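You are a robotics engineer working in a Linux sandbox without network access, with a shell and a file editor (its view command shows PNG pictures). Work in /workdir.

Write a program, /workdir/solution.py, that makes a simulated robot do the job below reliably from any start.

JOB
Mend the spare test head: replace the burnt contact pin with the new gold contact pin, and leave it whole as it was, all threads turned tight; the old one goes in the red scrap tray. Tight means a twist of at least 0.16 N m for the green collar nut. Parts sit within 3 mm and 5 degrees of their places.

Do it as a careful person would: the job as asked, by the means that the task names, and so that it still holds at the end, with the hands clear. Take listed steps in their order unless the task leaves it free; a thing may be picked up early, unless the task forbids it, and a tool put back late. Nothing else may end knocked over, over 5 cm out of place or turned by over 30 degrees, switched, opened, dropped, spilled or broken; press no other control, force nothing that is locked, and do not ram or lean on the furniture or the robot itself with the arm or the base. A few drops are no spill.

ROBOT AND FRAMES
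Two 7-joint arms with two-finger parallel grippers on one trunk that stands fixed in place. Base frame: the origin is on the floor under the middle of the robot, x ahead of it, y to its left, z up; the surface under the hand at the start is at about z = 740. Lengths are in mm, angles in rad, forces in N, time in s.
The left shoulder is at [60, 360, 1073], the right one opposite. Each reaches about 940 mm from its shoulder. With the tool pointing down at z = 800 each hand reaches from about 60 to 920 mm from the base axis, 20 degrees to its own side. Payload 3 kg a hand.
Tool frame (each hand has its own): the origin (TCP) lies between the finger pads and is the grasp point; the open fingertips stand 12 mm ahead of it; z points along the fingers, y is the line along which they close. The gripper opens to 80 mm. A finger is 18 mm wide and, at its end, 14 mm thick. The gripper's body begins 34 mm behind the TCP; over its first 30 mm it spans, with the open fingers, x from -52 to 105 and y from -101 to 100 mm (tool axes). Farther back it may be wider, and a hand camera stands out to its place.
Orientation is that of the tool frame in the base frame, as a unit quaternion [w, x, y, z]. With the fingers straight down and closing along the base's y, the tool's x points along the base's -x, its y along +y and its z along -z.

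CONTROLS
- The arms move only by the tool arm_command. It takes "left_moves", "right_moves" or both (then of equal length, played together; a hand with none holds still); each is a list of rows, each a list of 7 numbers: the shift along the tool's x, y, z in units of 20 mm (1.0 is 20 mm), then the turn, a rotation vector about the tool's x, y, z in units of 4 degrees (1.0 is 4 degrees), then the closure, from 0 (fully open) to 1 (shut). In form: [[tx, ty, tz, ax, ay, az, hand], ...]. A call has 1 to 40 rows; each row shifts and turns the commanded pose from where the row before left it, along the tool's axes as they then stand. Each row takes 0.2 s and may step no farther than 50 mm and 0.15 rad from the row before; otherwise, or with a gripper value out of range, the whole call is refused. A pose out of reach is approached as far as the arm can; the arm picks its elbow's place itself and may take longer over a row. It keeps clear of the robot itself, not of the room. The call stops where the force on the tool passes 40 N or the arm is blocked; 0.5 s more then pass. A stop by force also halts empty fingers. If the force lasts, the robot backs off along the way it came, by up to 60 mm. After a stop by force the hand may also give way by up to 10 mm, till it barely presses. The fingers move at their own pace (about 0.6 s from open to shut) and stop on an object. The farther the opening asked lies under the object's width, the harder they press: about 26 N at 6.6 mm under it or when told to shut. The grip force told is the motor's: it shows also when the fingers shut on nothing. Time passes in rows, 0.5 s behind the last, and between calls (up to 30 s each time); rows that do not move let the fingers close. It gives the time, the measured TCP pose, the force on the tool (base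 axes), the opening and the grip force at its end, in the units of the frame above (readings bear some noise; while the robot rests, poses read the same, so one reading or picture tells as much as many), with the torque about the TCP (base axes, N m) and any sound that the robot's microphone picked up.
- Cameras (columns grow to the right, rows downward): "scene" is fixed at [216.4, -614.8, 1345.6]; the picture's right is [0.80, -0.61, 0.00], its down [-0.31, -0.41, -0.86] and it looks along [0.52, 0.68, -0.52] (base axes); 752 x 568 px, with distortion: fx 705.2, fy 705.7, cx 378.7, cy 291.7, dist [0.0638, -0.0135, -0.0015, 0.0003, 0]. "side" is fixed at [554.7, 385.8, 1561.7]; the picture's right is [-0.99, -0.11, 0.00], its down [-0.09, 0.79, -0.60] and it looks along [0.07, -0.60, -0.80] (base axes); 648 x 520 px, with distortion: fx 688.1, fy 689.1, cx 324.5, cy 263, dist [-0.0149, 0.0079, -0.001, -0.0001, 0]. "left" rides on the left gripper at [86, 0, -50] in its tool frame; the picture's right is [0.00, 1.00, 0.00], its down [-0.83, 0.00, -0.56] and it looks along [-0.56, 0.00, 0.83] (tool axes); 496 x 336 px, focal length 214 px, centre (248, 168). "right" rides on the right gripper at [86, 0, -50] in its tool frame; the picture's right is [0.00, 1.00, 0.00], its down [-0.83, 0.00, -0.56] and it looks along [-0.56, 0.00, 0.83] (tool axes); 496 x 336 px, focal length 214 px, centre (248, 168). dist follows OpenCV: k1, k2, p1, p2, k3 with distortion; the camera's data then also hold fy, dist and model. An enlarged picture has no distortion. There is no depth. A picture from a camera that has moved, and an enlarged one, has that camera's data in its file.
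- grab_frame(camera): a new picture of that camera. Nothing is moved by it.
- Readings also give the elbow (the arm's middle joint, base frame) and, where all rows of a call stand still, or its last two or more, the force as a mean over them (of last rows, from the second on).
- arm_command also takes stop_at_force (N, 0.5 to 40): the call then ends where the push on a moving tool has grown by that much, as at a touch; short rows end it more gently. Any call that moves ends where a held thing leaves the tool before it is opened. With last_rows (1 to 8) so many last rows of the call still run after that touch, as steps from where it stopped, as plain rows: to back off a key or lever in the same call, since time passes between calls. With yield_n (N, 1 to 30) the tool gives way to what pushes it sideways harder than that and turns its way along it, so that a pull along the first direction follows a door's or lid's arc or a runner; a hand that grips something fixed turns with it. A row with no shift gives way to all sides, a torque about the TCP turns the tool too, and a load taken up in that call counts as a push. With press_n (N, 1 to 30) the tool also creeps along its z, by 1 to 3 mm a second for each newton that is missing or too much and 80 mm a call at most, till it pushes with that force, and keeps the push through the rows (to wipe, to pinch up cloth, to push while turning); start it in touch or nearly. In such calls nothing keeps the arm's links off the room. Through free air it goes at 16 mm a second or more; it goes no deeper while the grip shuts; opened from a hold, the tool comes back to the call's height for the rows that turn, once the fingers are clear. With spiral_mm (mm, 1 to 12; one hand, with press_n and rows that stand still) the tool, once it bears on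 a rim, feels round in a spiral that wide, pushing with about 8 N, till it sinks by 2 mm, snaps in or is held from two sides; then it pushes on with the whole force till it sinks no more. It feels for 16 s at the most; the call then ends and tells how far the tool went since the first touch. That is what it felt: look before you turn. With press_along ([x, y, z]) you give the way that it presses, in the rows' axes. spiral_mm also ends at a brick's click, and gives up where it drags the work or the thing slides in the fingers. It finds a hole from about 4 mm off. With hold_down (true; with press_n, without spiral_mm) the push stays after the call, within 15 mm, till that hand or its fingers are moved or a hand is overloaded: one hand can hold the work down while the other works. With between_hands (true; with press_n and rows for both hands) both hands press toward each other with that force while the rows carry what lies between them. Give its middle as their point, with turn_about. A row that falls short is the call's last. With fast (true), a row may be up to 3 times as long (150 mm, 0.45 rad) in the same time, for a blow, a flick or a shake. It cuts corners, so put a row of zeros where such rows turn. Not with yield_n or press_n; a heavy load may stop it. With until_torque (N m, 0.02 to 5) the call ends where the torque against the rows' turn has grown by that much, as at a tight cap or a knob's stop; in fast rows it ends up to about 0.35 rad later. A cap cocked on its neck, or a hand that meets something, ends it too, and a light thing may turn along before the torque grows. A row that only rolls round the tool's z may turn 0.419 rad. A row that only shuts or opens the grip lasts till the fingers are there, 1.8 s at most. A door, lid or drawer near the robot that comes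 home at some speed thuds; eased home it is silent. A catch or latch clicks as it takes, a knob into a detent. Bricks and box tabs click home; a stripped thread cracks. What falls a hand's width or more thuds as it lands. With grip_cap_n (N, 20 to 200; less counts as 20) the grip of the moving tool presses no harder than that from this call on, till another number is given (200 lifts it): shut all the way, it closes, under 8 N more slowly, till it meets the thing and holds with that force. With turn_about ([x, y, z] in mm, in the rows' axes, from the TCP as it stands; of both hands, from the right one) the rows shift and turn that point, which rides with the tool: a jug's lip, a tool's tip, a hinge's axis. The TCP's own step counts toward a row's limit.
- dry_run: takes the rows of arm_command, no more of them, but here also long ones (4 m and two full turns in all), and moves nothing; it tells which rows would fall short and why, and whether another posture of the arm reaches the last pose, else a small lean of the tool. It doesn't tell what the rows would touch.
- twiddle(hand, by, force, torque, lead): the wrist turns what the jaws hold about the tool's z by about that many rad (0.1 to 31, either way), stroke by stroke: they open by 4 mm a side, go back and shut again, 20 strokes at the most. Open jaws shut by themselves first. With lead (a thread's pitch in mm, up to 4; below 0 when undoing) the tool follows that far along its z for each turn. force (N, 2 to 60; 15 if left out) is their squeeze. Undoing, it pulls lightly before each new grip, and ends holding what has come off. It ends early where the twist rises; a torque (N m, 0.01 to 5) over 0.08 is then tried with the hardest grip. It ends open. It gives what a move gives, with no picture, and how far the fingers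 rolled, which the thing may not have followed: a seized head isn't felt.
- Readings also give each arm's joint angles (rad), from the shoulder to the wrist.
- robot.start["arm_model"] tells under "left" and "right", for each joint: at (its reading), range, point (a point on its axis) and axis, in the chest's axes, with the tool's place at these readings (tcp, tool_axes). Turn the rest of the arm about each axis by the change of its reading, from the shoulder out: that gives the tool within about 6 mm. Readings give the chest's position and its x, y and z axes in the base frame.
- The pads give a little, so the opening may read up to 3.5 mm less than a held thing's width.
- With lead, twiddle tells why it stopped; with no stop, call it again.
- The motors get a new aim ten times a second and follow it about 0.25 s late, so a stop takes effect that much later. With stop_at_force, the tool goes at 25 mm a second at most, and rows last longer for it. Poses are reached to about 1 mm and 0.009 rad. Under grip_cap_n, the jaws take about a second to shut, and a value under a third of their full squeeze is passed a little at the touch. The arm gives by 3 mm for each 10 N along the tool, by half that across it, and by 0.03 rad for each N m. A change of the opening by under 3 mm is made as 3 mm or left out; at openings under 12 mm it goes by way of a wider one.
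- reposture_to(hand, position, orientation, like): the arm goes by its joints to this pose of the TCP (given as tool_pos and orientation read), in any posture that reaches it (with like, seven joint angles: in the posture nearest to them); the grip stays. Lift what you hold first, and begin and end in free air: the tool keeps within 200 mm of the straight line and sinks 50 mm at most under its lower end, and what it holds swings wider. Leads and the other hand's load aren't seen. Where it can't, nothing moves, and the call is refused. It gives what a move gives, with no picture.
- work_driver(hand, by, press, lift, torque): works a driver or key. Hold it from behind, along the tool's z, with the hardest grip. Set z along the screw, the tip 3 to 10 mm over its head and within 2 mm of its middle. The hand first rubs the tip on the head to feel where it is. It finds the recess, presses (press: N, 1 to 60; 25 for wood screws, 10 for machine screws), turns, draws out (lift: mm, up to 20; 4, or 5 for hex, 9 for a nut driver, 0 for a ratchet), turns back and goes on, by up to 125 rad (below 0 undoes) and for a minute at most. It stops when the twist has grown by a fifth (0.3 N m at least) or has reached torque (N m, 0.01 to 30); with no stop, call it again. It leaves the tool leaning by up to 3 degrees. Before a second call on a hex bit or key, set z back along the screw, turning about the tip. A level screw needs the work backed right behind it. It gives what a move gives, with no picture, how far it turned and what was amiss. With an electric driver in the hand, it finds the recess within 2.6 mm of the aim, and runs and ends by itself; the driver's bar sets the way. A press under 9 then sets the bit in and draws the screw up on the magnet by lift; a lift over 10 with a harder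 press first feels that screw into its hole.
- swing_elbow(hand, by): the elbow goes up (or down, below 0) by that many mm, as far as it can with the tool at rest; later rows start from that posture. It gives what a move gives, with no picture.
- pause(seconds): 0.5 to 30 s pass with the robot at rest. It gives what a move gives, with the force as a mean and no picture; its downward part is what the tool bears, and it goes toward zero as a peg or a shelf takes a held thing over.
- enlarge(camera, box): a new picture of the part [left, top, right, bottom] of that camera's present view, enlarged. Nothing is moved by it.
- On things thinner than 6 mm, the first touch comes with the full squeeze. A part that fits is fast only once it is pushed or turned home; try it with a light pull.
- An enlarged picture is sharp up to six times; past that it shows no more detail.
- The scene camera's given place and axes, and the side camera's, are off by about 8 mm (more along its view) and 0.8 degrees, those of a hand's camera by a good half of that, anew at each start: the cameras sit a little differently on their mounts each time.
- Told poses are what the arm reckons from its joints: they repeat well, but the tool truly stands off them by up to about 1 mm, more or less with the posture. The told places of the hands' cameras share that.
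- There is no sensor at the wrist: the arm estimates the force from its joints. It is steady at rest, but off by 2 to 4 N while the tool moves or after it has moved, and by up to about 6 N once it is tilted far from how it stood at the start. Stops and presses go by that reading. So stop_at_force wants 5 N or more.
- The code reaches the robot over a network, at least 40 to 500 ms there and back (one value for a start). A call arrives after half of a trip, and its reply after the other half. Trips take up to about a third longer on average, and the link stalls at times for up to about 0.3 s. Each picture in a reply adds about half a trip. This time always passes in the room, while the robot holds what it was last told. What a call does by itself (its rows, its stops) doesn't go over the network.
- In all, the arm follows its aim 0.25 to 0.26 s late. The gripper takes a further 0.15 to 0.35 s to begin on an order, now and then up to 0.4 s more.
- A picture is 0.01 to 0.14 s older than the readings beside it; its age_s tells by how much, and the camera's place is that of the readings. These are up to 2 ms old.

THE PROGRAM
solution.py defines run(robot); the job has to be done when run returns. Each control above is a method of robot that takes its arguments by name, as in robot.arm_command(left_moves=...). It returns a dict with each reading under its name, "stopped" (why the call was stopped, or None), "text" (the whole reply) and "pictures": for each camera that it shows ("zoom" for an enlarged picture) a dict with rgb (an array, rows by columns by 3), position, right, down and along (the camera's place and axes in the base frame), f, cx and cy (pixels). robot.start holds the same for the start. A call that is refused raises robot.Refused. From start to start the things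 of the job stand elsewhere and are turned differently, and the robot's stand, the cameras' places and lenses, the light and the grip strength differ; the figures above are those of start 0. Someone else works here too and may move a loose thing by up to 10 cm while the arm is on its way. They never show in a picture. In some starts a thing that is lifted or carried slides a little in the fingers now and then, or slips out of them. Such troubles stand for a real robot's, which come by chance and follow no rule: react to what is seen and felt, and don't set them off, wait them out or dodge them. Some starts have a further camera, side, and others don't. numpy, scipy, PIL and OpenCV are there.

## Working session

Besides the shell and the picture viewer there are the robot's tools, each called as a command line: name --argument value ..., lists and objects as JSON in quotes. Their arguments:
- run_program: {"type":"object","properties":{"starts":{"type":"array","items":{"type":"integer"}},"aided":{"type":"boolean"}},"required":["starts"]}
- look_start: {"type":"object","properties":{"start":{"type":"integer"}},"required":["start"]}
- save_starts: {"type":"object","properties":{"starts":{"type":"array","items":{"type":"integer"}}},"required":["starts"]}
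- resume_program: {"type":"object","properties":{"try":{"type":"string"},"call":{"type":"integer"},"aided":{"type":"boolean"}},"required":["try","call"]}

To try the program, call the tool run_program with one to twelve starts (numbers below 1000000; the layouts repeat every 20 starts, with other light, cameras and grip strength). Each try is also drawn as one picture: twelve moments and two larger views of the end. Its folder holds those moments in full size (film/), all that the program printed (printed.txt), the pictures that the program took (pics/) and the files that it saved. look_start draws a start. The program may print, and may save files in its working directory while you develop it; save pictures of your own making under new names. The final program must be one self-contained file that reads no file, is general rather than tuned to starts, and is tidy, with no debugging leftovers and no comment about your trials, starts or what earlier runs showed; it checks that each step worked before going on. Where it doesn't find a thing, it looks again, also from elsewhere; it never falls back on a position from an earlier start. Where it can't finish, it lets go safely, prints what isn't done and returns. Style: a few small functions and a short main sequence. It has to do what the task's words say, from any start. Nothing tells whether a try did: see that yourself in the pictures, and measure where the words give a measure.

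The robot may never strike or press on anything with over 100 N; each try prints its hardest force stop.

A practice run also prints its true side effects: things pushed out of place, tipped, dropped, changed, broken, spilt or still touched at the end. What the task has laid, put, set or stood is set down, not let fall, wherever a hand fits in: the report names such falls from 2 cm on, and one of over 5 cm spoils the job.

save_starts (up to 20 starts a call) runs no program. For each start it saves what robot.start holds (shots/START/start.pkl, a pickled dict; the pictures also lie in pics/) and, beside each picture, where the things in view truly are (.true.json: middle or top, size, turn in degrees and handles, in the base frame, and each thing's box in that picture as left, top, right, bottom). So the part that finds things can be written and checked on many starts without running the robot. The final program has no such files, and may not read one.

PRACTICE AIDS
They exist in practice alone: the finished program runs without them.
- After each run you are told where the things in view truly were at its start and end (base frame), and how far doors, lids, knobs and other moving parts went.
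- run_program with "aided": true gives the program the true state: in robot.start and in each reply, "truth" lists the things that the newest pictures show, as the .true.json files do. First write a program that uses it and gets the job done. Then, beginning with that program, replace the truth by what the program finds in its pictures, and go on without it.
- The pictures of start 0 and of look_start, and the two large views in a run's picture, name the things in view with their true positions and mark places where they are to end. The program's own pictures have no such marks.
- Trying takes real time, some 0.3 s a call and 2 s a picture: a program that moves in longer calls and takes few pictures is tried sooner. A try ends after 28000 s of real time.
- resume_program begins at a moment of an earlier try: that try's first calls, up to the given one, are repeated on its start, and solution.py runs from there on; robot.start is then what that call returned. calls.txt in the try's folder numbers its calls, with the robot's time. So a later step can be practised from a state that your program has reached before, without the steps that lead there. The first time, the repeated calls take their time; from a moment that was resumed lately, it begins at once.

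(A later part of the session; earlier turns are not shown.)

View /tmp/b.png

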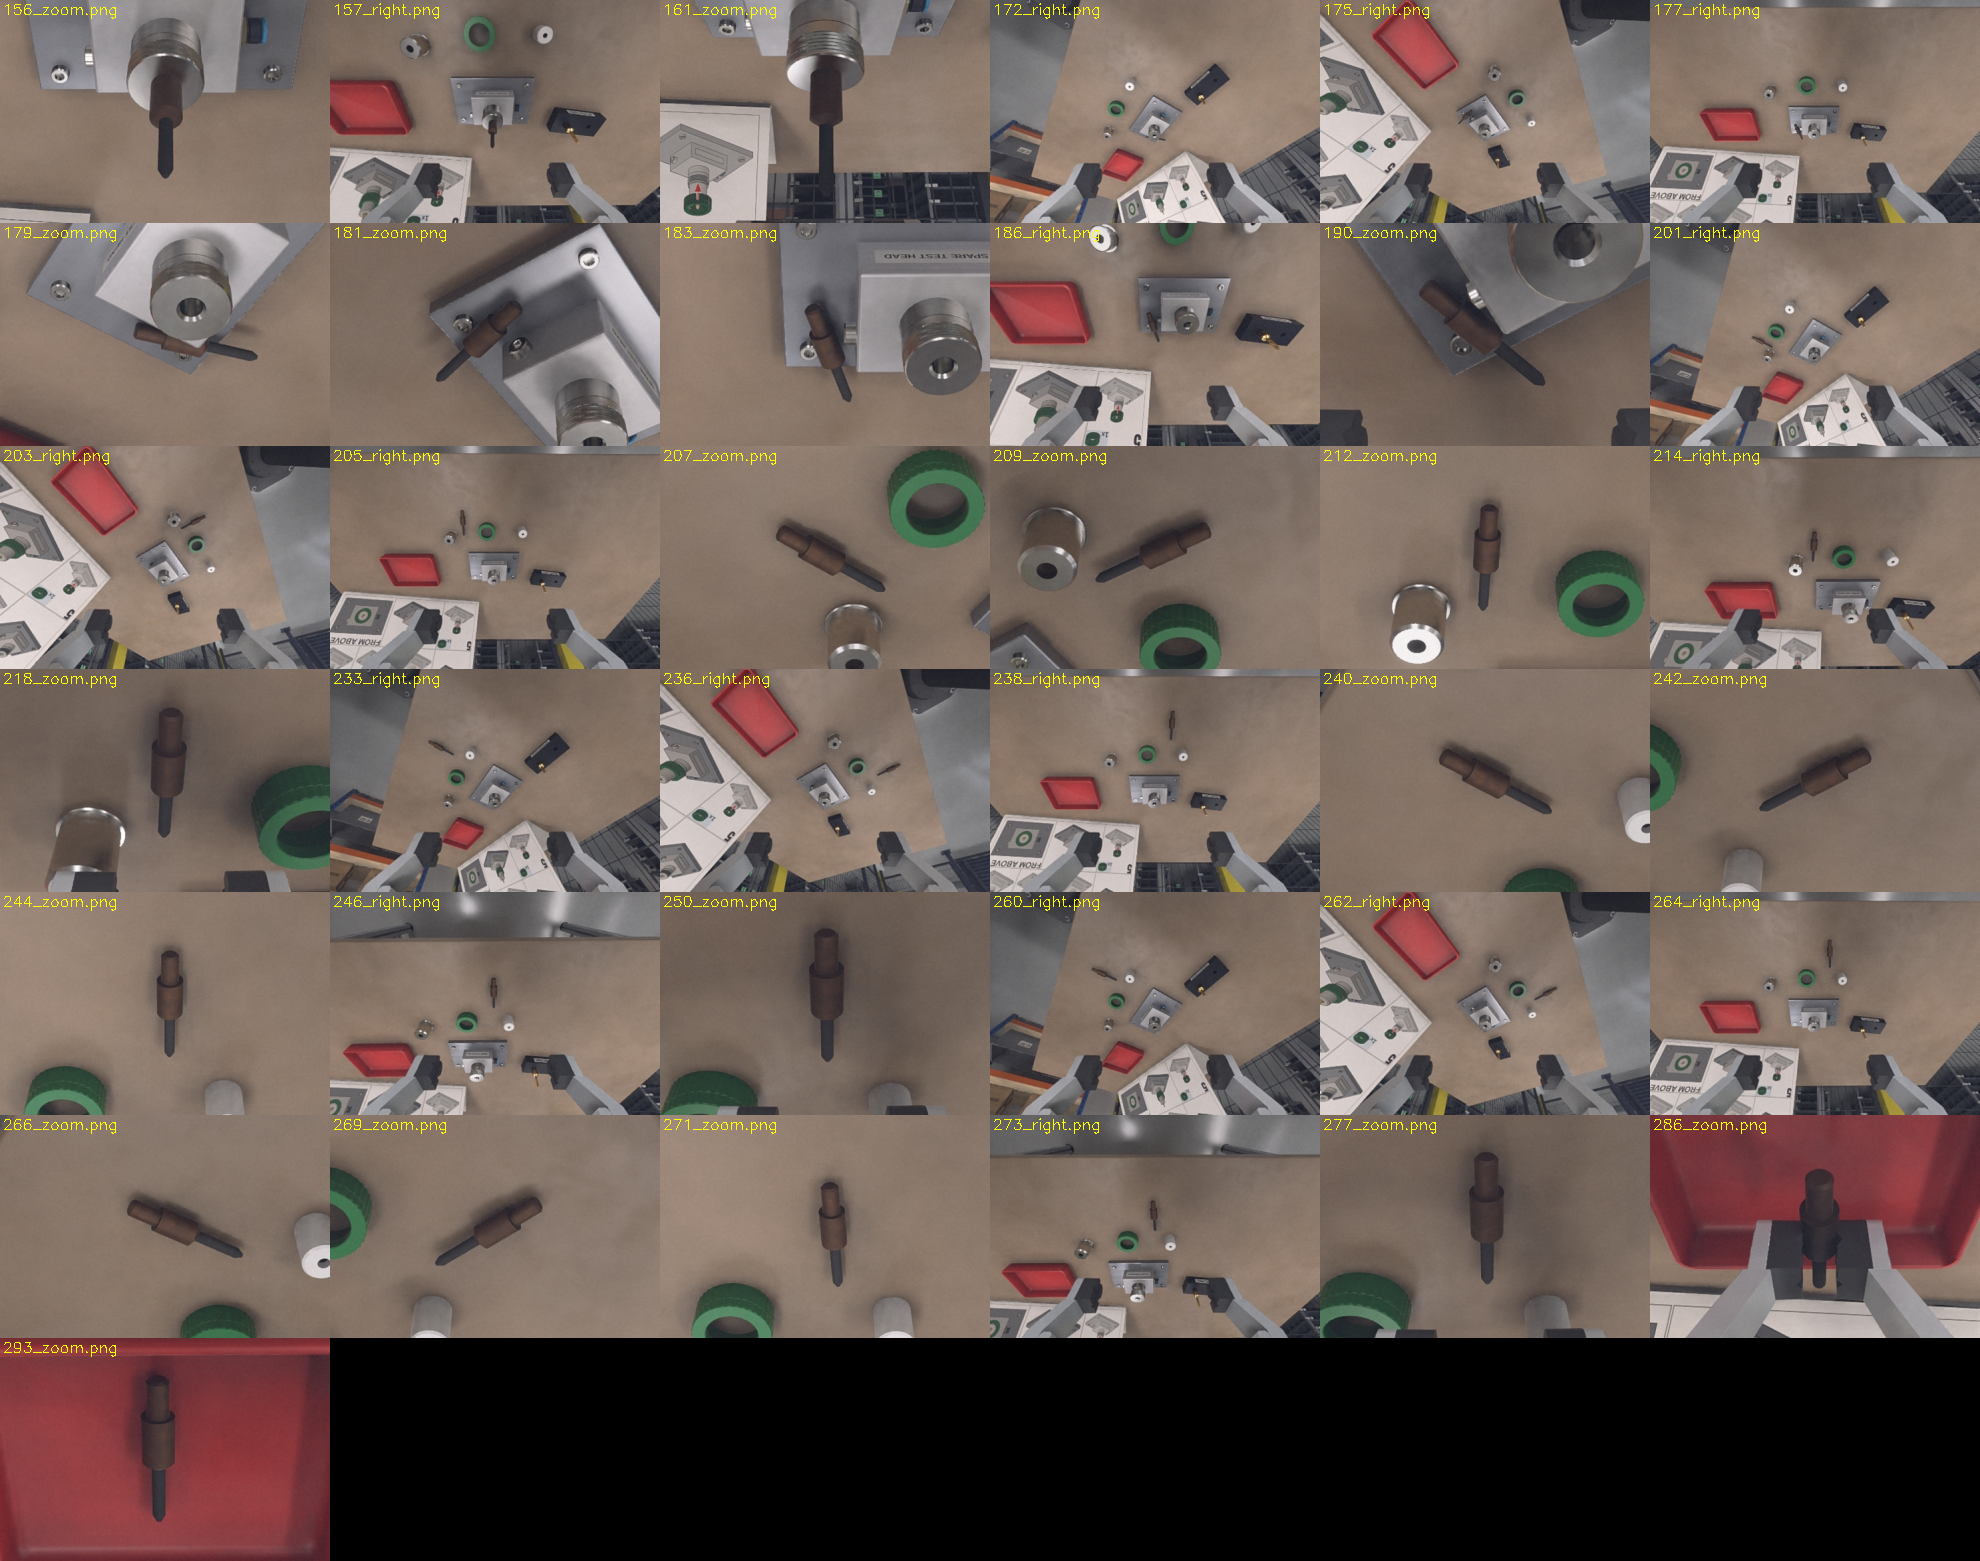

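View /tmp/a.png

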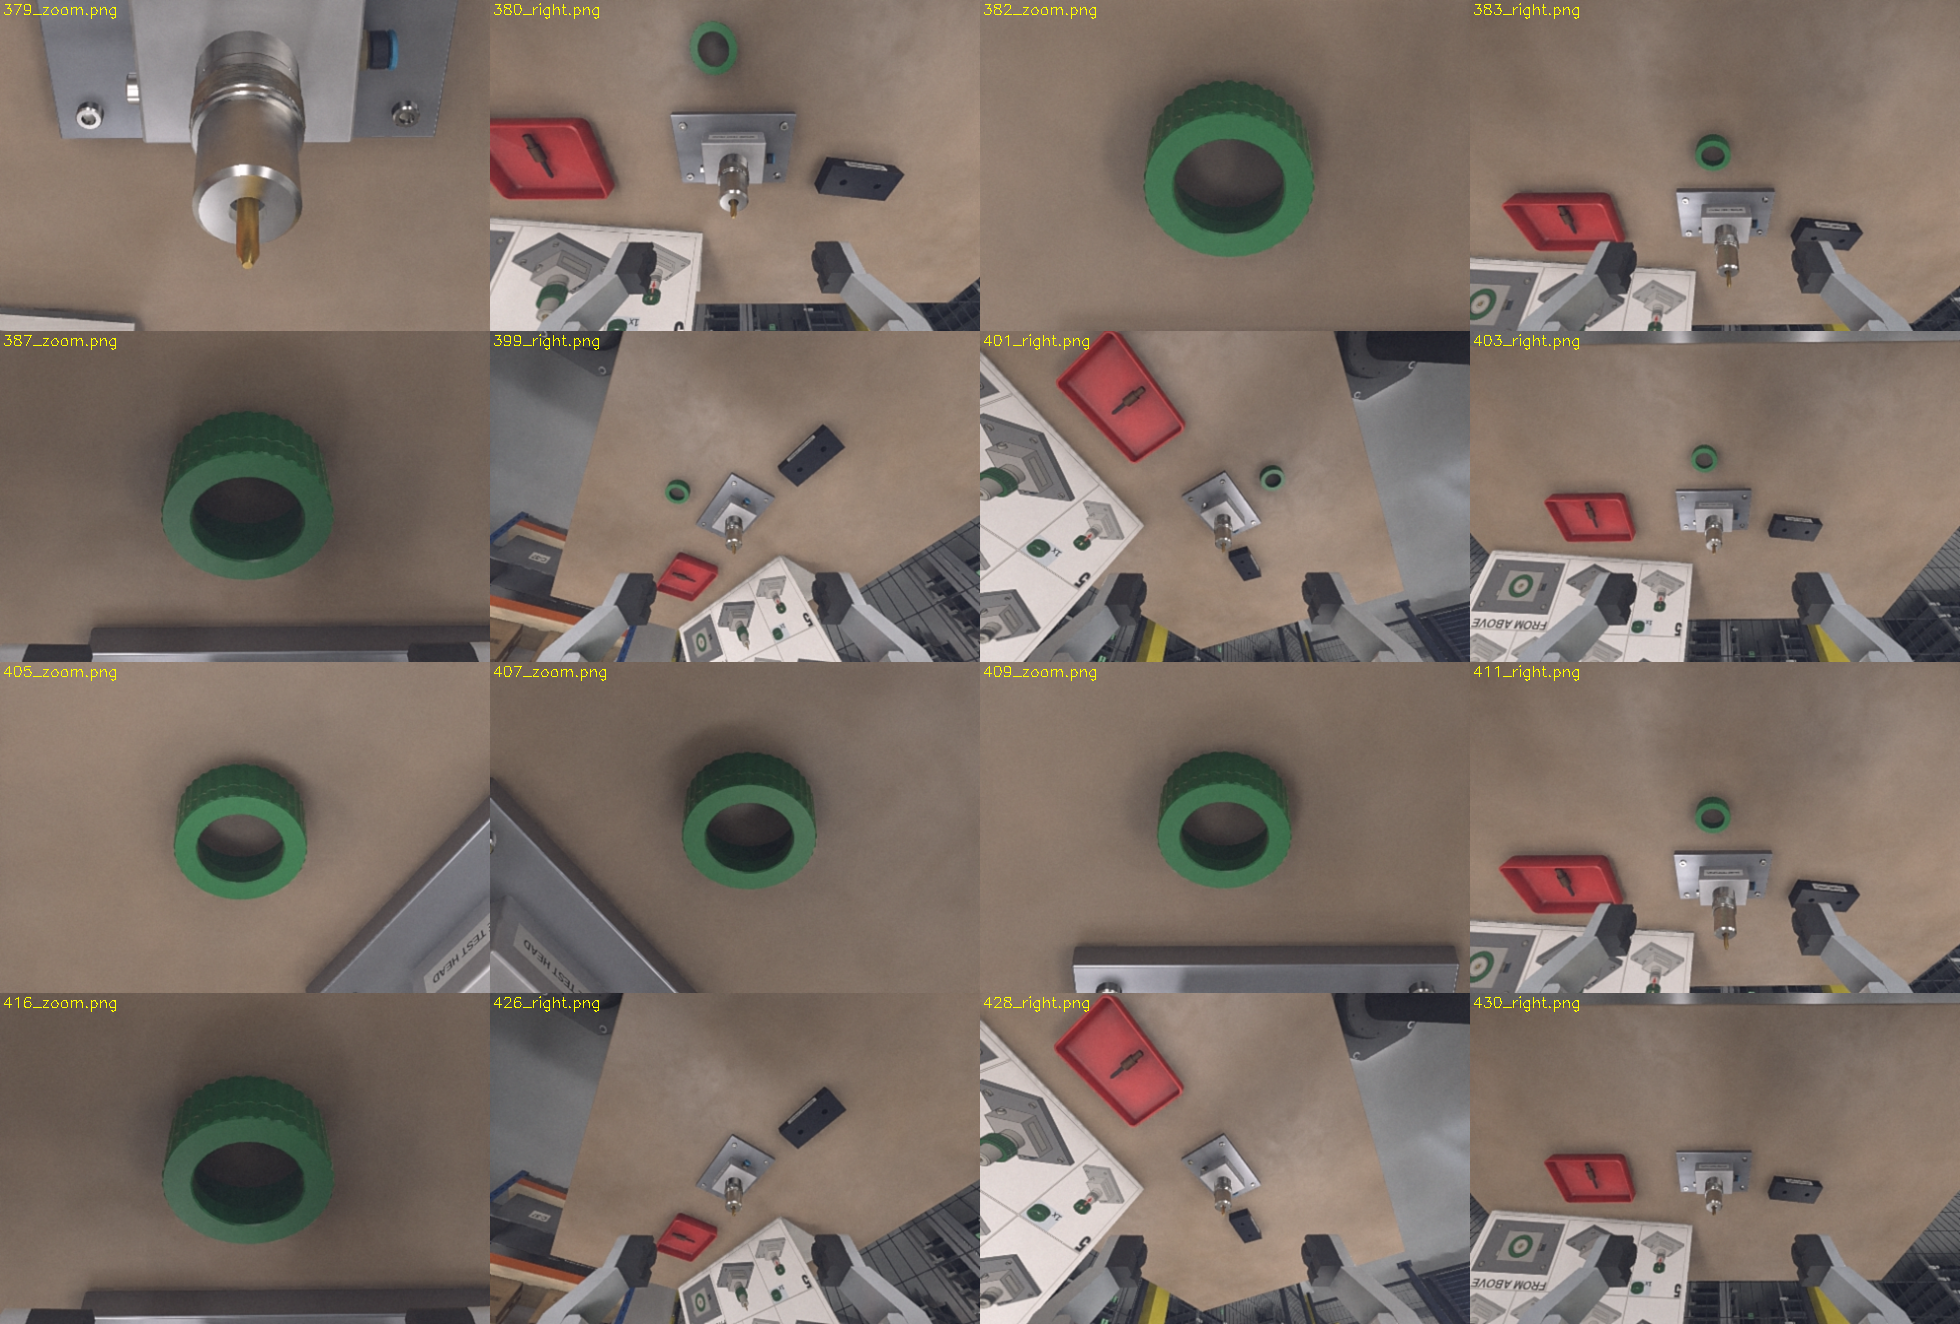

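run_program --starts '[224,225,226,227,228,229,230,231,232,233,234,235]'

```text
start 224: the program ran to its end; ended at 646 s after 276 calls; force stops 0; side effects: none; picture: runs/047_start224/film.png
truly, at the start (base frame, mm): gold contact pin middle [630.0, 319.0, 775.0], turned -109.0 degrees; steel nose sleeve middle [600.0, 90.0, 817.0], turned -90.0 degrees; green collar nut middle [600.0, 90.0, 803.0], turned -90.0 degrees; burnt contact pin middle [600.0, 90.0, 817.0], turned -90.0 degrees; red scrap tray top [610.0, -130.0, 744.0], turned -90.0 degrees; leaflet middle [798.0, -150.0, 873.0], turned -85.0 degrees; red scrap tray middle [610.0, -130.0, 752.0], turned -90.0 degrees; spare pin block middle [638.0, 339.0, 750.0], turned -109.0 degrees
truly, at the end (base frame, mm): gold contact pin middle [600.0, 90.0, 817.0], turned -111.0 degrees; white pin insulator middle [600.0, 90.0, 815.0], turned -90.0 degrees; steel nose sleeve middle [600.0, 90.0, 817.0], turned -89.0 degrees; green collar nut middle [600.0, 90.0, 803.0], turned 74.0 degrees; burnt contact pin middle [611.0, -127.0, 750.0], turned -90.0 degrees; red scrap tray top [610.0, -130.0, 744.0], turned -90.0 degrees; spare pin block middle [638.0, 339.0, 750.0], turned -109.0 degrees
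The test head is mended.

start 225: the program ran to its end; ended at 631 s after 277 calls; force stops 0; side effects: none; picture: runs/047_start225/film.png
truly, at the start (base frame, mm): gold contact pin middle [578.0, 158.0, 775.0], turned -120.0 degrees; steel nose sleeve middle [600.0, 40.0, 817.0], turned -90.0 degrees; green collar nut middle [600.0, 40.0, 803.0], turned -90.0 degrees; burnt contact pin middle [600.0, 40.0, 817.0], turned -90.0 degrees; red scrap tray top [610.0, -180.0, 744.0], turned -90.0 degrees; red scrap tray middle [610.0, -180.0, 752.0], turned -90.0 degrees; spare pin block middle [589.0, 177.0, 750.0], turned -120.0 degrees; leaflet middle [856.0, -112.0, 873.0], turned -86.0 degrees
truly, at the end (base frame, mm): gold contact pin middle [600.0, 40.0, 817.0], turned -166.0 degrees; white pin insulator middle [600.0, 40.0, 815.0], turned -81.0 degrees; steel nose sleeve middle [600.0, 40.0, 817.0], turned -90.0 degrees; green collar nut middle [600.0, 40.0, 803.0], turned 89.0 degrees; burnt contact pin middle [613.0, -175.0, 750.0], turned -91.0 degrees; red scrap tray top [610.0, -180.0, 744.0], turned -90.0 degrees
The test head is mended.

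start 226: the program ran to its end; ended at 709 s after 290 calls; force stops 0; side effects: none; picture: runs/047_start226/film.png
truly, at the start (base frame, mm): gold contact pin middle [769.0, 120.0, 775.0], turned -72.0 degrees; steel nose sleeve middle [750.0, -60.0, 817.0], turned -90.0 degrees; green collar nut middle [750.0, -60.0, 803.0], turned -90.0 degrees; burnt contact pin middle [750.0, -60.0, 817.0], turned -90.0 degrees; red scrap tray top [760.0, -280.0, 744.0], turned -90.0 degrees; red scrap tray middle [760.0, -280.0, 752.0], turned -90.0 degrees; spare pin block middle [763.0, 141.0, 750.0], turned -72.0 degrees
truly, at the end (base frame, mm): gold contact pin middle [750.0, -60.0, 817.0], turned -73.0 degrees; white pin insulator middle [751.0, -60.0, 815.0], turned -96.0 degrees; steel nose sleeve middle [750.0, -60.0, 817.0], turned -92.0 degrees; green collar nut middle [750.0, -60.0, 803.0], turned 87.0 degrees; burnt contact pin middle [767.0, -277.0, 750.0], turned -151.0 degrees; red scrap tray top [760.0, -280.0, 744.0], turned -90.0 degrees
The test head is mended.

start 227: the program ran to its end; ended at 667 s after 276 calls; force stops 0; side effects: none; picture: runs/047_start227/film.png
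truly, at the start (base frame, mm): gold contact pin middle [605.0, 168.0, 775.0], turned -102.0 degrees; steel nose sleeve middle [700.0, 40.0, 817.0], turned -90.0 degrees; green collar nut middle [700.0, 40.0, 803.0], turned -90.0 degrees; burnt contact pin middle [700.0, 40.0, 817.0], turned -90.0 degrees; red scrap tray top [710.0, -180.0, 744.0], turned -90.0 degrees; spare pin block middle [609.0, 189.0, 750.0], turned -102.0 degrees; red scrap tray middle [710.0, -180.0, 752.0], turned -90.0 degrees; leaflet middle [906.0, -143.0, 873.0], turned -81.0 degrees
truly, at the end (base frame, mm): gold contact pin middle [700.0, 40.0, 817.0], turned -102.0 degrees; white pin insulator middle [699.0, 40.0, 815.0], turned -89.0 degrees; steel nose sleeve middle [700.0, 40.0, 817.0], turned -90.0 degrees; green collar nut middle [700.0, 40.0, 803.0], turned 74.0 degrees; burnt contact pin middle [710.0, -178.0, 750.0], turned -90.0 degrees; red scrap tray top [710.0, -180.0, 744.0], turned -90.0 degrees
The test head is mended.

start 228: the program ran to its end; ended at 689 s after 276 calls; force stops 0; side effects: none; picture: runs/047_start228/film.png
truly, at the start (base frame, mm): gold contact pin middle [541.0, 311.0, 775.0], turned -114.0 degrees; steel nose sleeve middle [600.0, 90.0, 817.0], turned -90.0 degrees; green collar nut middle [600.0, 90.0, 803.0], turned -90.0 degrees; burnt contact pin middle [600.0, 90.0, 817.0], turned -90.0 degrees; red scrap tray top [610.0, -130.0, 744.0], turned -90.0 degrees; red scrap tray middle [610.0, -130.0, 752.0], turned -90.0 degrees; spare pin block middle [550.0, 331.0, 750.0], turned -114.0 degrees; leaflet middle [835.0, -86.0, 873.0], turned -74.0 degrees
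truly, at the end (base frame, mm): gold contact pin middle [600.0, 90.0, 817.0], turned -115.0 degrees; white pin insulator middle [599.0, 90.0, 815.0], turned -88.0 degrees; steel nose sleeve middle [600.0, 90.0, 817.0], turned -90.0 degrees; green collar nut middle [600.0, 90.0, 803.0], turned 89.0 degrees; burnt contact pin middle [615.0, -128.0, 750.0], turned -90.0 degrees; red scrap tray top [610.0, -130.0, 744.0], turned -90.0 degrees; spare pin block middle [551.0, 330.0, 750.0], turned -114.0 degrees
The test head is mended.

start 229: the program ran to its end; ended at 651 s after 283 calls; force stops 0; side effects: none; picture: runs/047_start229/film.png
truly, at the start (base frame, mm): gold contact pin middle [806.0, 114.0, 775.0], turned -63.0 degrees; steel nose sleeve middle [650.0, -60.0, 817.0], turned -90.0 degrees; green collar nut middle [650.0, -60.0, 803.0], turned -90.0 degrees; burnt contact pin middle [650.0, -60.0, 817.0], turned -90.0 degrees; red scrap tray top [660.0, -280.0, 744.0], turned -90.0 degrees; red scrap tray middle [660.0, -280.0, 752.0], turned -90.0 degrees; leaflet middle [863.0, -267.0, 873.0], turned -99.0 degrees; spare pin block middle [796.0, 133.0, 750.0], turned -63.0 degrees
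truly, at the end (base frame, mm): gold contact pin middle [650.0, -60.0, 817.0], turned -62.0 degrees; white pin insulator middle [650.0, -61.0, 815.0], turned -90.0 degrees; steel nose sleeve middle [650.0, -60.0, 817.0], turned -90.0 degrees; green collar nut middle [650.0, -60.0, 803.0], turned 89.0 degrees; burnt contact pin middle [664.0, -278.0, 750.0], turned -90.0 degrees; red scrap tray top [660.0, -280.0, 744.0], turned -90.0 degrees
The test head is mended.

start 230: the program ran to its end; ended at 700 s after 289 calls; force stops 0; side effects: none; picture: runs/047_start230/film.png
truly, at the start (base frame, mm): gold contact pin middle [530.0, 156.0, 775.0], turned -128.0 degrees; steel nose sleeve middle [600.0, -60.0, 817.0], turned -90.0 degrees; green collar nut middle [600.0, -60.0, 803.0], turned -90.0 degrees; burnt contact pin middle [600.0, -60.0, 817.0], turned -90.0 degrees; red scrap tray top [610.0, -280.0, 744.0], turned -90.0 degrees; red scrap tray middle [610.0, -280.0, 752.0], turned -90.0 degrees; spare pin block middle [544.0, 173.0, 750.0], turned -128.0 degrees; leaflet middle [803.0, -287.0, 873.0], turned -95.0 degrees
truly, at the end (base frame, mm): gold contact pin middle [600.0, -60.0, 817.0], turned -135.0 degrees; white pin insulator middle [600.0, -60.0, 815.0], turned -90.0 degrees; steel nose sleeve middle [600.0, -60.0, 817.0], turned -91.0 degrees; green collar nut middle [600.0, -60.0, 803.0], turned 74.0 degrees; burnt contact pin middle [610.0, -284.0, 750.0], turned -89.0 degrees; red scrap tray top [610.0, -280.0, 744.0], turned -90.0 degrees; red scrap tray middle [610.0, -280.0, 752.0], turned -90.0 degrees
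The test head is mended.

start 231: the program ran to its end; ended at 674 s after 288 calls; force stops 0; side effects: none; picture: runs/047_start231/film.png
truly, at the start (base frame, mm): gold contact pin middle [529.0, 319.0, 775.0], turned -120.0 degrees; steel nose sleeve middle [550.0, 90.0, 817.0], turned -90.0 degrees; green collar nut middle [550.0, 90.0, 803.0], turned -90.0 degrees; burnt contact pin middle [550.0, 90.0, 817.0], turned -90.0 degrees; red scrap tray top [560.0, -130.0, 744.0], turned -90.0 degrees; red scrap tray middle [560.0, -130.0, 752.0], turned -90.0 degrees; spare pin block middle [540.0, 338.0, 750.0], turned -120.0 degrees; leaflet middle [777.0, -142.0, 873.0], turned -86.0 degrees
truly, at the end (base frame, mm): gold contact pin middle [550.0, 90.0, 817.0], turned -122.0 degrees; white pin insulator middle [550.0, 90.0, 815.0], turned -118.0 degrees; steel nose sleeve middle [550.0, 90.0, 817.0], turned -90.0 degrees; green collar nut middle [550.0, 90.0, 803.0], turned 89.0 degrees; burnt contact pin middle [563.0, -119.0, 750.0], turned -92.0 degrees; red scrap tray top [560.0, -130.0, 744.0], turned -90.0 degrees; spare pin block middle [539.0, 338.0, 750.0], turned -121.0 degrees
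The test head is mended.

start 232: the program ran to its end; ended at 704 s after 301 calls; force stops 0; side effects: none; picture: runs/047_start232/film.png
truly, at the start (base frame, mm): gold contact pin middle [764.0, 148.0, 775.0], turned -61.0 degrees; steel nose sleeve middle [650.0, 40.0, 817.0], turned -90.0 degrees; green collar nut middle [650.0, 40.0, 803.0], turned -90.0 degrees; burnt contact pin middle [650.0, 40.0, 817.0], turned -90.0 degrees; red scrap tray top [660.0, -180.0, 744.0], turned -90.0 degrees; red scrap tray middle [660.0, -180.0, 752.0], turned -90.0 degrees; leaflet middle [862.0, -173.0, 873.0], turned -83.0 degrees; spare pin block middle [753.0, 168.0, 750.0], turned -61.0 degrees
truly, at the end (base frame, mm): gold contact pin middle [650.0, 40.0, 817.0], turned -33.0 degrees; white pin insulator middle [650.0, 40.0, 815.0], turned -90.0 degrees; steel nose sleeve middle [650.0, 40.0, 817.0], turned -61.0 degrees; green collar nut middle [650.0, 40.0, 803.0], turned 89.0 degrees; burnt contact pin middle [662.0, -178.0, 750.0], turned -91.0 degrees; red scrap tray top [660.0, -180.0, 744.0], turned -90.0 degrees
Trying again: the nose sleeve has moved.
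The test head is mended.

start 233: the program ran to its end; ended at 643 s after 282 calls; force stops 0; side effects: none; picture: runs/047_start233/film.png
truly, at the start (base frame, mm): gold contact pin middle [646.0, 274.0, 775.0], turned -59.0 degrees; steel nose sleeve middle [550.0, 90.0, 817.0], turned -90.0 degrees; green collar nut middle [550.0, 90.0, 803.0], turned -90.0 degrees; burnt contact pin middle [550.0, 90.0, 817.0], turned -90.0 degrees; red scrap tray top [560.0, -130.0, 744.0], turned -90.0 degrees; red scrap tray middle [560.0, -130.0, 752.0], turned -90.0 degrees; leaflet middle [808.0, -50.0, 873.0], turned -86.0 degrees; spare pin block middle [635.0, 293.0, 750.0], turned -59.0 degrees
truly, at the end (base frame, mm): gold contact pin middle [550.0, 90.0, 817.0], turned -58.0 degrees; white pin insulator middle [550.0, 90.0, 815.0], turned -90.0 degrees; steel nose sleeve middle [550.0, 90.0, 817.0], turned -90.0 degrees; green collar nut middle [550.0, 90.0, 803.0], turned 75.0 degrees; burnt contact pin middle [563.0, -130.0, 750.0], turned -90.0 degrees; red scrap tray top [560.0, -130.0, 744.0], turned -90.0 degrees; spare pin block middle [635.0, 293.0, 750.0], turned -58.0 degrees
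The test head is mended.

start 234: the program ran to its end; ended at 666 s after 295 calls; force stops 0; side effects: none; picture: runs/047_start234/film.png
truly, at the start (base frame, mm): gold contact pin middle [613.0, 285.0, 775.0], turned -104.0 degrees; steel nose sleeve middle [550.0, 90.0, 817.0], turned -90.0 degrees; green collar nut middle [550.0, 90.0, 803.0], turned -90.0 degrees; burnt contact pin middle [550.0, 90.0, 817.0], turned -90.0 degrees; red scrap tray top [560.0, -130.0, 744.0], turned -90.0 degrees; leaflet middle [776.0, -73.0, 873.0], turned -76.0 degrees; spare pin block middle [618.0, 306.0, 750.0], turned -104.0 degrees; red scrap tray middle [560.0, -130.0, 752.0], turned -90.0 degrees
truly, at the end (base frame, mm): gold contact pin middle [550.0, 90.0, 817.0], turned -104.0 degrees; white pin insulator middle [550.0, 90.0, 815.0], turned -120.0 degrees; steel nose sleeve middle [550.0, 90.0, 817.0], turned -90.0 degrees; green collar nut middle [550.0, 90.0, 803.0], turned 74.0 degrees; burnt contact pin middle [563.0, -128.0, 750.0], turned -90.0 degrees; red scrap tray top [560.0, -130.0, 744.0], turned -90.0 degrees; spare pin block middle [618.0, 306.0, 750.0], turned -104.0 degrees
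Trying again: the insulator has moved.
The test head is mended.

start 235: the program ran to its end; ended at 730 s after 304 calls; force stops 0; side effects: none; picture: runs/047_start235/film.png
truly, at the start (base frame, mm): gold contact pin middle [821.0, 285.0, 775.0], turned -78.0 degrees; steel nose sleeve middle [700.0, 90.0, 817.0], turned -90.0 degrees; green collar nut middle [700.0, 90.0, 803.0], turned -90.0 degrees; burnt contact pin middle [700.0, 90.0, 817.0], turned -90.0 degrees; red scrap tray top [710.0, -130.0, 744.0], turned -90.0 degrees; spare pin block middle [816.0, 306.0, 750.0], turned -78.0 degrees; red scrap tray middle [710.0, -130.0, 752.0], turned -90.0 degrees
truly, at the end (base frame, mm): gold contact pin middle [700.0, 90.0, 817.0], turned -78.0 degrees; white pin insulator middle [700.0, 90.0, 815.0], turned -93.0 degrees; steel nose sleeve middle [700.0, 90.0, 817.0], turned -90.0 degrees; green collar nut middle [700.0, 90.0, 803.0], turned 95.0 degrees; burnt contact pin middle [714.0, -131.0, 750.0], turned -120.0 degrees; red scrap tray top [710.0, -130.0, 744.0], turned -90.0 degrees
Trying again: the collar nut has moved.
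The test head is mended.
```

run_program --starts '[236,237,238,239,240,241,242,243,244,245,246,247]'

```text
start 236: the program ran to its end; ended at 625 s after 273 calls; force stops 0; side effects: none; picture: runs/048_start236/film.png
truly, at the start (base frame, mm): gold contact pin middle [495.0, 47.0, 775.0], turned -118.0 degrees; steel nose sleeve middle [600.0, -60.0, 817.0], turned -90.0 degrees; green collar nut middle [600.0, -60.0, 803.0], turned -90.0 degrees; burnt contact pin middle [600.0, -60.0, 817.0], turned -90.0 degrees; red scrap tray top [610.0, -280.0, 744.0], turned -90.0 degrees; red scrap tray middle [610.0, -280.0, 752.0], turned -90.0 degrees; leaflet middle [774.0, -305.0, 873.0], turned -89.0 degrees; spare pin block middle [506.0, 66.0, 750.0], turned -118.0 degrees
truly, at the end (base frame, mm): gold contact pin middle [600.0, -60.0, 817.0], turned -119.0 degrees; white pin insulator middle [600.0, -60.0, 815.0], turned -91.0 degrees; steel nose sleeve middle [600.0, -60.0, 817.0], turned -90.0 degrees; green collar nut middle [600.0, -60.0, 803.0], turned 91.0 degrees; burnt contact pin middle [611.0, -277.0, 750.0], turned -90.0 degrees; red scrap tray top [610.0, -280.0, 744.0], turned -90.0 degrees; red scrap tray middle [610.0, -280.0, 752.0], turned -90.0 degrees
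The test head is mended.

start 237: the program ran to its end; ended at 652 s after 289 calls; force stops 0; side effects: none; picture: runs/048_start237/film.png
truly, at the start (base frame, mm): gold contact pin middle [538.0, 158.0, 775.0], turned -96.0 degrees; steel nose sleeve middle [550.0, -10.0, 817.0], turned -90.0 degrees; green collar nut middle [550.0, -10.0, 803.0], turned -90.0 degrees; burnt contact pin middle [550.0, -10.0, 817.0], turned -90.0 degrees; red scrap tray top [560.0, -230.0, 744.0], turned -90.0 degrees; spare pin block middle [541.0, 180.0, 750.0], turned -96.0 degrees; red scrap tray middle [560.0, -230.0, 752.0], turned -90.0 degrees; leaflet middle [818.0, -194.0, 873.0], turned -87.0 degrees
truly, at the end (base frame, mm): gold contact pin middle [550.0, -10.0, 817.0], turned -98.0 degrees; white pin insulator middle [550.0, -10.0, 815.0], turned -89.0 degrees; steel nose sleeve middle [550.0, -10.0, 817.0], turned -90.0 degrees; green collar nut middle [550.0, -10.0, 803.0], turned 74.0 degrees; burnt contact pin middle [565.0, -233.0, 750.0], turned -90.0 degrees; red scrap tray top [560.0, -230.0, 744.0], turned -90.0 degrees; red scrap tray middle [560.0, -230.0, 752.0], turned -90.0 degrees
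The test head is mended.

start 238: the program ran to its end; ended at 609 s after 273 calls; force stops 0; side effects: none; picture: runs/048_start238/film.png
truly, at the start (base frame, mm): gold contact pin middle [487.0, 191.0, 775.0], turned -130.0 degrees; steel nose sleeve middle [600.0, 140.0, 817.0], turned -90.0 degrees; green collar nut middle [600.0, 140.0, 803.0], turned -90.0 degrees; burnt contact pin middle [600.0, 140.0, 817.0], turned -90.0 degrees; red scrap tray top [610.0, -80.0, 744.0], turned -90.0 degrees; leaflet middle [779.0, -128.0, 873.0], turned -91.0 degrees; spare pin block middle [501.0, 208.0, 750.0], turned -130.0 degrees; red scrap tray middle [610.0, -80.0, 752.0], turned -90.0 degrees
truly, at the end (base frame, mm): gold contact pin middle [600.0, 140.0, 817.0], turned -135.0 degrees; white pin insulator middle [600.0, 140.0, 815.0], turned -88.0 degrees; steel nose sleeve middle [600.0, 140.0, 817.0], turned -91.0 degrees; green collar nut middle [600.0, 140.0, 803.0], turned 63.0 degrees; burnt contact pin middle [613.0, -81.0, 750.0], turned -89.0 degrees; red scrap tray top [610.0, -80.0, 744.0], turned -90.0 degrees; spare pin block middle [501.0, 208.0, 750.0], turned -130.0 degrees
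The test head is mended.

start 239: the program ran to its end; ended at 768 s after 341 calls; force stops 0; side effects: none; picture: runs/048_start239/film.png
truly, at the start (base frame, mm): gold contact pin middle [659.0, 183.0, 775.0], turned -113.0 degrees; steel nose sleeve middle [650.0, -10.0, 817.0], turned -90.0 degrees; green collar nut middle [650.0, -10.0, 803.0], turned -90.0 degrees; burnt contact pin middle [650.0, -10.0, 817.0], turned -90.0 degrees; red scrap tray top [660.0, -230.0, 744.0], turned -90.0 degrees; red scrap tray middle [660.0, -230.0, 752.0], turned -90.0 degrees; spare pin block middle [668.0, 204.0, 750.0], turned -113.0 degrees; leaflet middle [863.0, -182.0, 873.0], turned -86.0 degrees
truly, at the end (base frame, mm): gold contact pin middle [650.0, -10.0, 817.0], turned -113.0 degrees; white pin insulator middle [650.0, -10.0, 815.0], turned -117.0 degrees; steel nose sleeve middle [650.0, -10.0, 817.0], turned -90.0 degrees; green collar nut middle [650.0, -10.0, 803.0], turned 74.0 degrees; burnt contact pin middle [662.0, -218.0, 750.0], turned -91.0 degrees; red scrap tray top [660.0, -230.0, 744.0], turned -90.0 degrees
Trying again: the insulator has moved.
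Trying again: the collar nut slipped from the grip.
The test head is mended.

start 240: the program ran to its end; ended at 649 s after 286 calls; force stops 0; side effects: none; picture: runs/048_start240/film.png
truly, at the start (base frame, mm): gold contact pin middle [613.0, 59.0, 775.0], turned -109.0 degrees; steel nose sleeve middle [700.0, -10.0, 817.0], turned -90.0 degrees; green collar nut middle [700.0, -10.0, 803.0], turned -90.0 degrees; burnt contact pin middle [700.0, -10.0, 817.0], turned -90.0 degrees; red scrap tray top [710.0, -230.0, 744.0], turned -90.0 degrees; red scrap tray middle [710.0, -230.0, 752.0], turned -90.0 degrees; spare pin block middle [620.0, 80.0, 750.0], turned -109.0 degrees; leaflet middle [940.0, -203.0, 873.0], turned -102.0 degrees
truly, at the end (base frame, mm): gold contact pin middle [700.0, -10.0, 817.0], turned -108.0 degrees; white pin insulator middle [700.0, -10.0, 815.0], turned -90.0 degrees; steel nose sleeve middle [700.0, -10.0, 817.0], turned -90.0 degrees; green collar nut middle [700.0, -10.0, 803.0], turned 104.0 degrees; burnt contact pin middle [715.0, -223.0, 750.0], turned -91.0 degrees; red scrap tray top [710.0, -230.0, 744.0], turned -90.0 degrees
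The test head is mended.

start 241: the program ran to its end; ended at 744 s after 288 calls; force stops 0; side effects: none; picture: runs/048_start241/film.png
truly, at the start (base frame, mm): gold contact pin middle [687.0, 71.0, 775.0], turned -98.0 degrees; steel nose sleeve middle [650.0, -60.0, 817.0], turned -90.0 degrees; green collar nut middle [650.0, -60.0, 803.0], turned -90.0 degrees; burnt contact pin middle [650.0, -60.0, 817.0], turned -90.0 degrees; red scrap tray top [660.0, -280.0, 744.0], turned -90.0 degrees; spare pin block middle [690.0, 93.0, 750.0], turned -98.0 degrees; red scrap tray middle [660.0, -280.0, 752.0], turned -90.0 degrees
truly, at the end (base frame, mm): gold contact pin middle [650.0, -60.0, 817.0], turned -99.0 degrees; white pin insulator middle [650.0, -60.0, 815.0], turned -92.0 degrees; steel nose sleeve middle [650.0, -60.0, 817.0], turned -91.0 degrees; green collar nut middle [650.0, -60.0, 803.0], turned 73.0 degrees; burnt contact pin middle [662.0, -285.0, 750.0], turned -88.0 degrees; red scrap tray top [660.0, -280.0, 744.0], turned -90.0 degrees
The test head is mended.

start 242: the program ran to its end; ended at 689 s after 276 calls; force stops 0; side effects: none; picture: runs/048_start242/film.png
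truly, at the start (base frame, mm): gold contact pin middle [661.0, 107.0, 775.0], turned -129.0 degrees; steel nose sleeve middle [600.0, -10.0, 817.0], turned -90.0 degrees; green collar nut middle [600.0, -10.0, 803.0], turned -90.0 degrees; burnt contact pin middle [600.0, -10.0, 817.0], turned -90.0 degrees; red scrap tray top [610.0, -230.0, 744.0], turned -90.0 degrees; red scrap tray middle [610.0, -230.0, 752.0], turned -90.0 degrees; leaflet middle [831.0, -282.0, 873.0], turned -93.0 degrees; spare pin block middle [675.0, 124.0, 750.0], turned -129.0 degrees
truly, at the end (base frame, mm): gold contact pin middle [600.0, -10.0, 817.0], turned -128.0 degrees; white pin insulator middle [600.0, -10.0, 815.0], turned -91.0 degrees; steel nose sleeve middle [600.0, -10.0, 817.0], turned -89.0 degrees; green collar nut middle [600.0, -10.0, 803.0], turned 90.0 degrees; burnt contact pin middle [616.0, -224.0, 750.0], turned -90.0 degrees; red scrap tray top [610.0, -230.0, 744.0], turned -90.0 degrees
The test head is mended.

start 243: the program ran to its end; ended at 643 s after 278 calls; force stops 0; side effects: none; picture: runs/048_start243/film.png
truly, at the start (base frame, mm): gold contact pin middle [516.0, 255.0, 775.0], turned -83.0 degrees; steel nose sleeve middle [550.0, 40.0, 817.0], turned -90.0 degrees; green collar nut middle [550.0, 40.0, 803.0], turned -90.0 degrees; burnt contact pin middle [550.0, 40.0, 817.0], turned -90.0 degrees; red scrap tray top [560.0, -180.0, 744.0], turned -90.0 degrees; spare pin block middle [513.0, 277.0, 750.0], turned -83.0 degrees; leaflet middle [773.0, -111.0, 873.0], turned -85.0 degrees; red scrap tray middle [560.0, -180.0, 752.0], turned -90.0 degrees
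truly, at the end (base frame, mm): gold contact pin middle [550.0, 40.0, 817.0], turned -143.0 degrees; white pin insulator middle [550.0, 40.0, 815.0], turned -86.0 degrees; steel nose sleeve middle [550.0, 40.0, 817.0], turned -90.0 degrees; green collar nut middle [550.0, 40.0, 803.0], turned 75.0 degrees; burnt contact pin middle [563.0, -175.0, 750.0], turned -90.0 degrees; red scrap tray top [560.0, -180.0, 744.0], turned -90.0 degrees; spare pin block middle [513.0, 276.0, 750.0], turned -83.0 degrees
The test head is mended.

start 244: the program ran to its end; ended at 706 s after 308 calls; force stops 0; side effects: none; picture: runs/048_start244/film.png
truly, at the start (base frame, mm): gold contact pin middle [630.0, 319.0, 775.0], turned -109.0 degrees; steel nose sleeve middle [600.0, 90.0, 817.0], turned -90.0 degrees; green collar nut middle [600.0, 90.0, 803.0], turned -90.0 degrees; burnt contact pin middle [600.0, 90.0, 817.0], turned -90.0 degrees; red scrap tray top [610.0, -130.0, 744.0], turned -90.0 degrees; leaflet middle [798.0, -150.0, 873.0], turned -85.0 degrees; red scrap tray middle [610.0, -130.0, 752.0], turned -90.0 degrees; spare pin block middle [638.0, 339.0, 750.0], turned -109.0 degrees
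truly, at the end (base frame, mm): gold contact pin middle [600.0, 90.0, 817.0], turned 26.0 degrees; white pin insulator middle [600.0, 90.0, 815.0], turned -117.0 degrees; steel nose sleeve middle [600.0, 90.0, 817.0], turned -90.0 degrees; green collar nut middle [600.0, 90.0, 803.0], turned 90.0 degrees; burnt contact pin middle [617.0, -122.0, 750.0], turned -90.0 degrees; red scrap tray top [610.0, -130.0, 744.0], turned -90.0 degrees; spare pin block middle [638.0, 340.0, 750.0], turned -110.0 degrees
Trying again: the insulator has moved.
The test head is mended.

start 245: the program ran to its end; ended at 676 s after 284 calls; force stops 0; side effects: none; picture: runs/048_start245/film.png
truly, at the start (base frame, mm): gold contact pin middle [578.0, 158.0, 775.0], turned -120.0 degrees; steel nose sleeve middle [600.0, 40.0, 817.0], turned -90.0 degrees; green collar nut middle [600.0, 40.0, 803.0], turned -90.0 degrees; burnt contact pin middle [600.0, 40.0, 817.0], turned -90.0 degrees; red scrap tray top [610.0, -180.0, 744.0], turned -90.0 degrees; red scrap tray middle [610.0, -180.0, 752.0], turned -90.0 degrees; spare pin block middle [590.0, 177.0, 750.0], turned -120.0 degrees; leaflet middle [856.0, -112.0, 873.0], turned -86.0 degrees
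truly, at the end (base frame, mm): gold contact pin middle [600.0, 40.0, 817.0], turned -120.0 degrees; white pin insulator middle [600.0, 40.0, 815.0], turned -93.0 degrees; steel nose sleeve middle [600.0, 40.0, 817.0], turned -90.0 degrees; green collar nut middle [600.0, 40.0, 803.0], turned 60.0 degrees; burnt contact pin middle [610.0, -175.0, 750.0], turned -91.0 degrees; red scrap tray top [610.0, -180.0, 744.0], turned -90.0 degrees
Trying again: the collar nut slipped from the grip.
The test head is mended.

start 246: the program ran to its end; ended at 639 s after 276 calls; force stops 0; side effects: none; picture: runs/048_start246/film.png
truly, at the start (base frame, mm): gold contact pin middle [769.0, 120.0, 775.0], turned -72.0 degrees; steel nose sleeve middle [750.0, -60.0, 817.0], turned -90.0 degrees; green collar nut middle [750.0, -60.0, 803.0], turned -90.0 degrees; burnt contact pin middle [750.0, -60.0, 817.0], turned -90.0 degrees; red scrap tray top [760.0, -280.0, 744.0], turned -90.0 degrees; red scrap tray middle [760.0, -280.0, 752.0], turned -90.0 degrees; spare pin block middle [763.0, 141.0, 750.0], turned -72.0 degrees
truly, at the end (base frame, mm): gold contact pin middle [750.0, -60.0, 817.0], turned -74.0 degrees; white pin insulator middle [750.0, -60.0, 815.0], turned -88.0 degrees; steel nose sleeve middle [750.0, -60.0, 817.0], turned -89.0 degrees; green collar nut middle [750.0, -60.0, 803.0], turned 73.0 degrees; burnt contact pin middle [762.0, -281.0, 750.0], turned -150.0 degrees; red scrap tray top [760.0, -280.0, 744.0], turned -90.0 degrees
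The test head is mended.

start 247: the program ran to its end; ended at 660 s after 289 calls; force stops 0; side effects: none; picture: runs/048_start247/film.png
truly, at the start (base frame, mm): gold contact pin middle [605.0, 168.0, 775.0], turned -102.0 degrees; steel nose sleeve middle [700.0, 40.0, 817.0], turned -90.0 degrees; green collar nut middle [700.0, 40.0, 803.0], turned -90.0 degrees; burnt contact pin middle [700.0, 40.0, 817.0], turned -90.0 degrees; red scrap tray top [710.0, -180.0, 744.0], turned -90.0 degrees; spare pin block middle [609.0, 189.0, 750.0], turned -102.0 degrees; red scrap tray middle [710.0, -180.0, 752.0], turned -90.0 degrees; leaflet middle [906.0, -143.0, 873.0], turned -81.0 degrees
truly, at the end (base frame, mm): gold contact pin middle [700.0, 40.0, 817.0], turned -102.0 degrees; white pin insulator middle [700.0, 40.0, 815.0], turned -88.0 degrees; steel nose sleeve middle [700.0, 40.0, 817.0], turned -91.0 degrees; green collar nut middle [700.0, 40.0, 803.0], turned 90.0 degrees; burnt contact pin middle [717.0, -169.0, 750.0], turned -93.0 degrees; red scrap tray top [710.0, -180.0, 744.0], turned -90.0 degrees
The test head is mended.
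```

```bash
cd /workdir && md5sum solution.py runs/04[5-8]_start*/solution.py | awk '{print $1}' | sort | uniq -c
echo tries $(ls -d runs/04[5-8]_start* | wc -l) mended $(grep -l "is mended" runs/04[5-8]_start*/printed.txt | wc -l)
echo "tries with slips: $(grep -l slipped runs/04[5-8]_start*/printed.txt | wc -l); slips: $(cat runs/04[5-8]_start*/printed.txt | grep -c slipped)"
echo "tries with moved: $(grep -l 'has moved' runs/04[5-8]_start*/printed.txt | wc -l)"
cat runs/04[5-8]_start*/printed.txt | sort | uniq -c | sort -rn
grep -nE "open\(|pickle|truth|start [0-9]|TODO" solution.py; grep -n "print(" solution.py
ls runs/048_start245/pics/*.png | tail -1 | xargs -I{} cp {} /tmp/a.png
```

```text
     49 996dcdfd0ac7029178a6a0e9d9acdc56
tries 48 mended 47
tries with slips: 11; slips: 19
tries with moved: 8
     47 The test head is mended.
      7 Trying again: the collar nut slipped from the grip.
      5 Trying again: the insulator has moved.
      4 Trying again: the nose sleeve slipped from the grip.
      4 Trying again: the insulator slipped from the grip.
      4 Trying again: the burnt pin slipped from the grip.
      2 Trying again: the nose sleeve has moved.
      1 Trying again: the fingers did not get around the nose sleeve.
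      1 Trying again: the collar nut has moved.
      1 Stopped: the collar nut was not found. Not done: tighten the collar nut.
837:            print(f'Trying again: {mishap}.')
875:            print(f'Trying again: {mishap}.')
889:            print(f'The hand is not yet clear: {mishap}.')
919:        print('The test head is mended.')
922:        print(f'Stopped: {reason}. Not done: {left}.')
```

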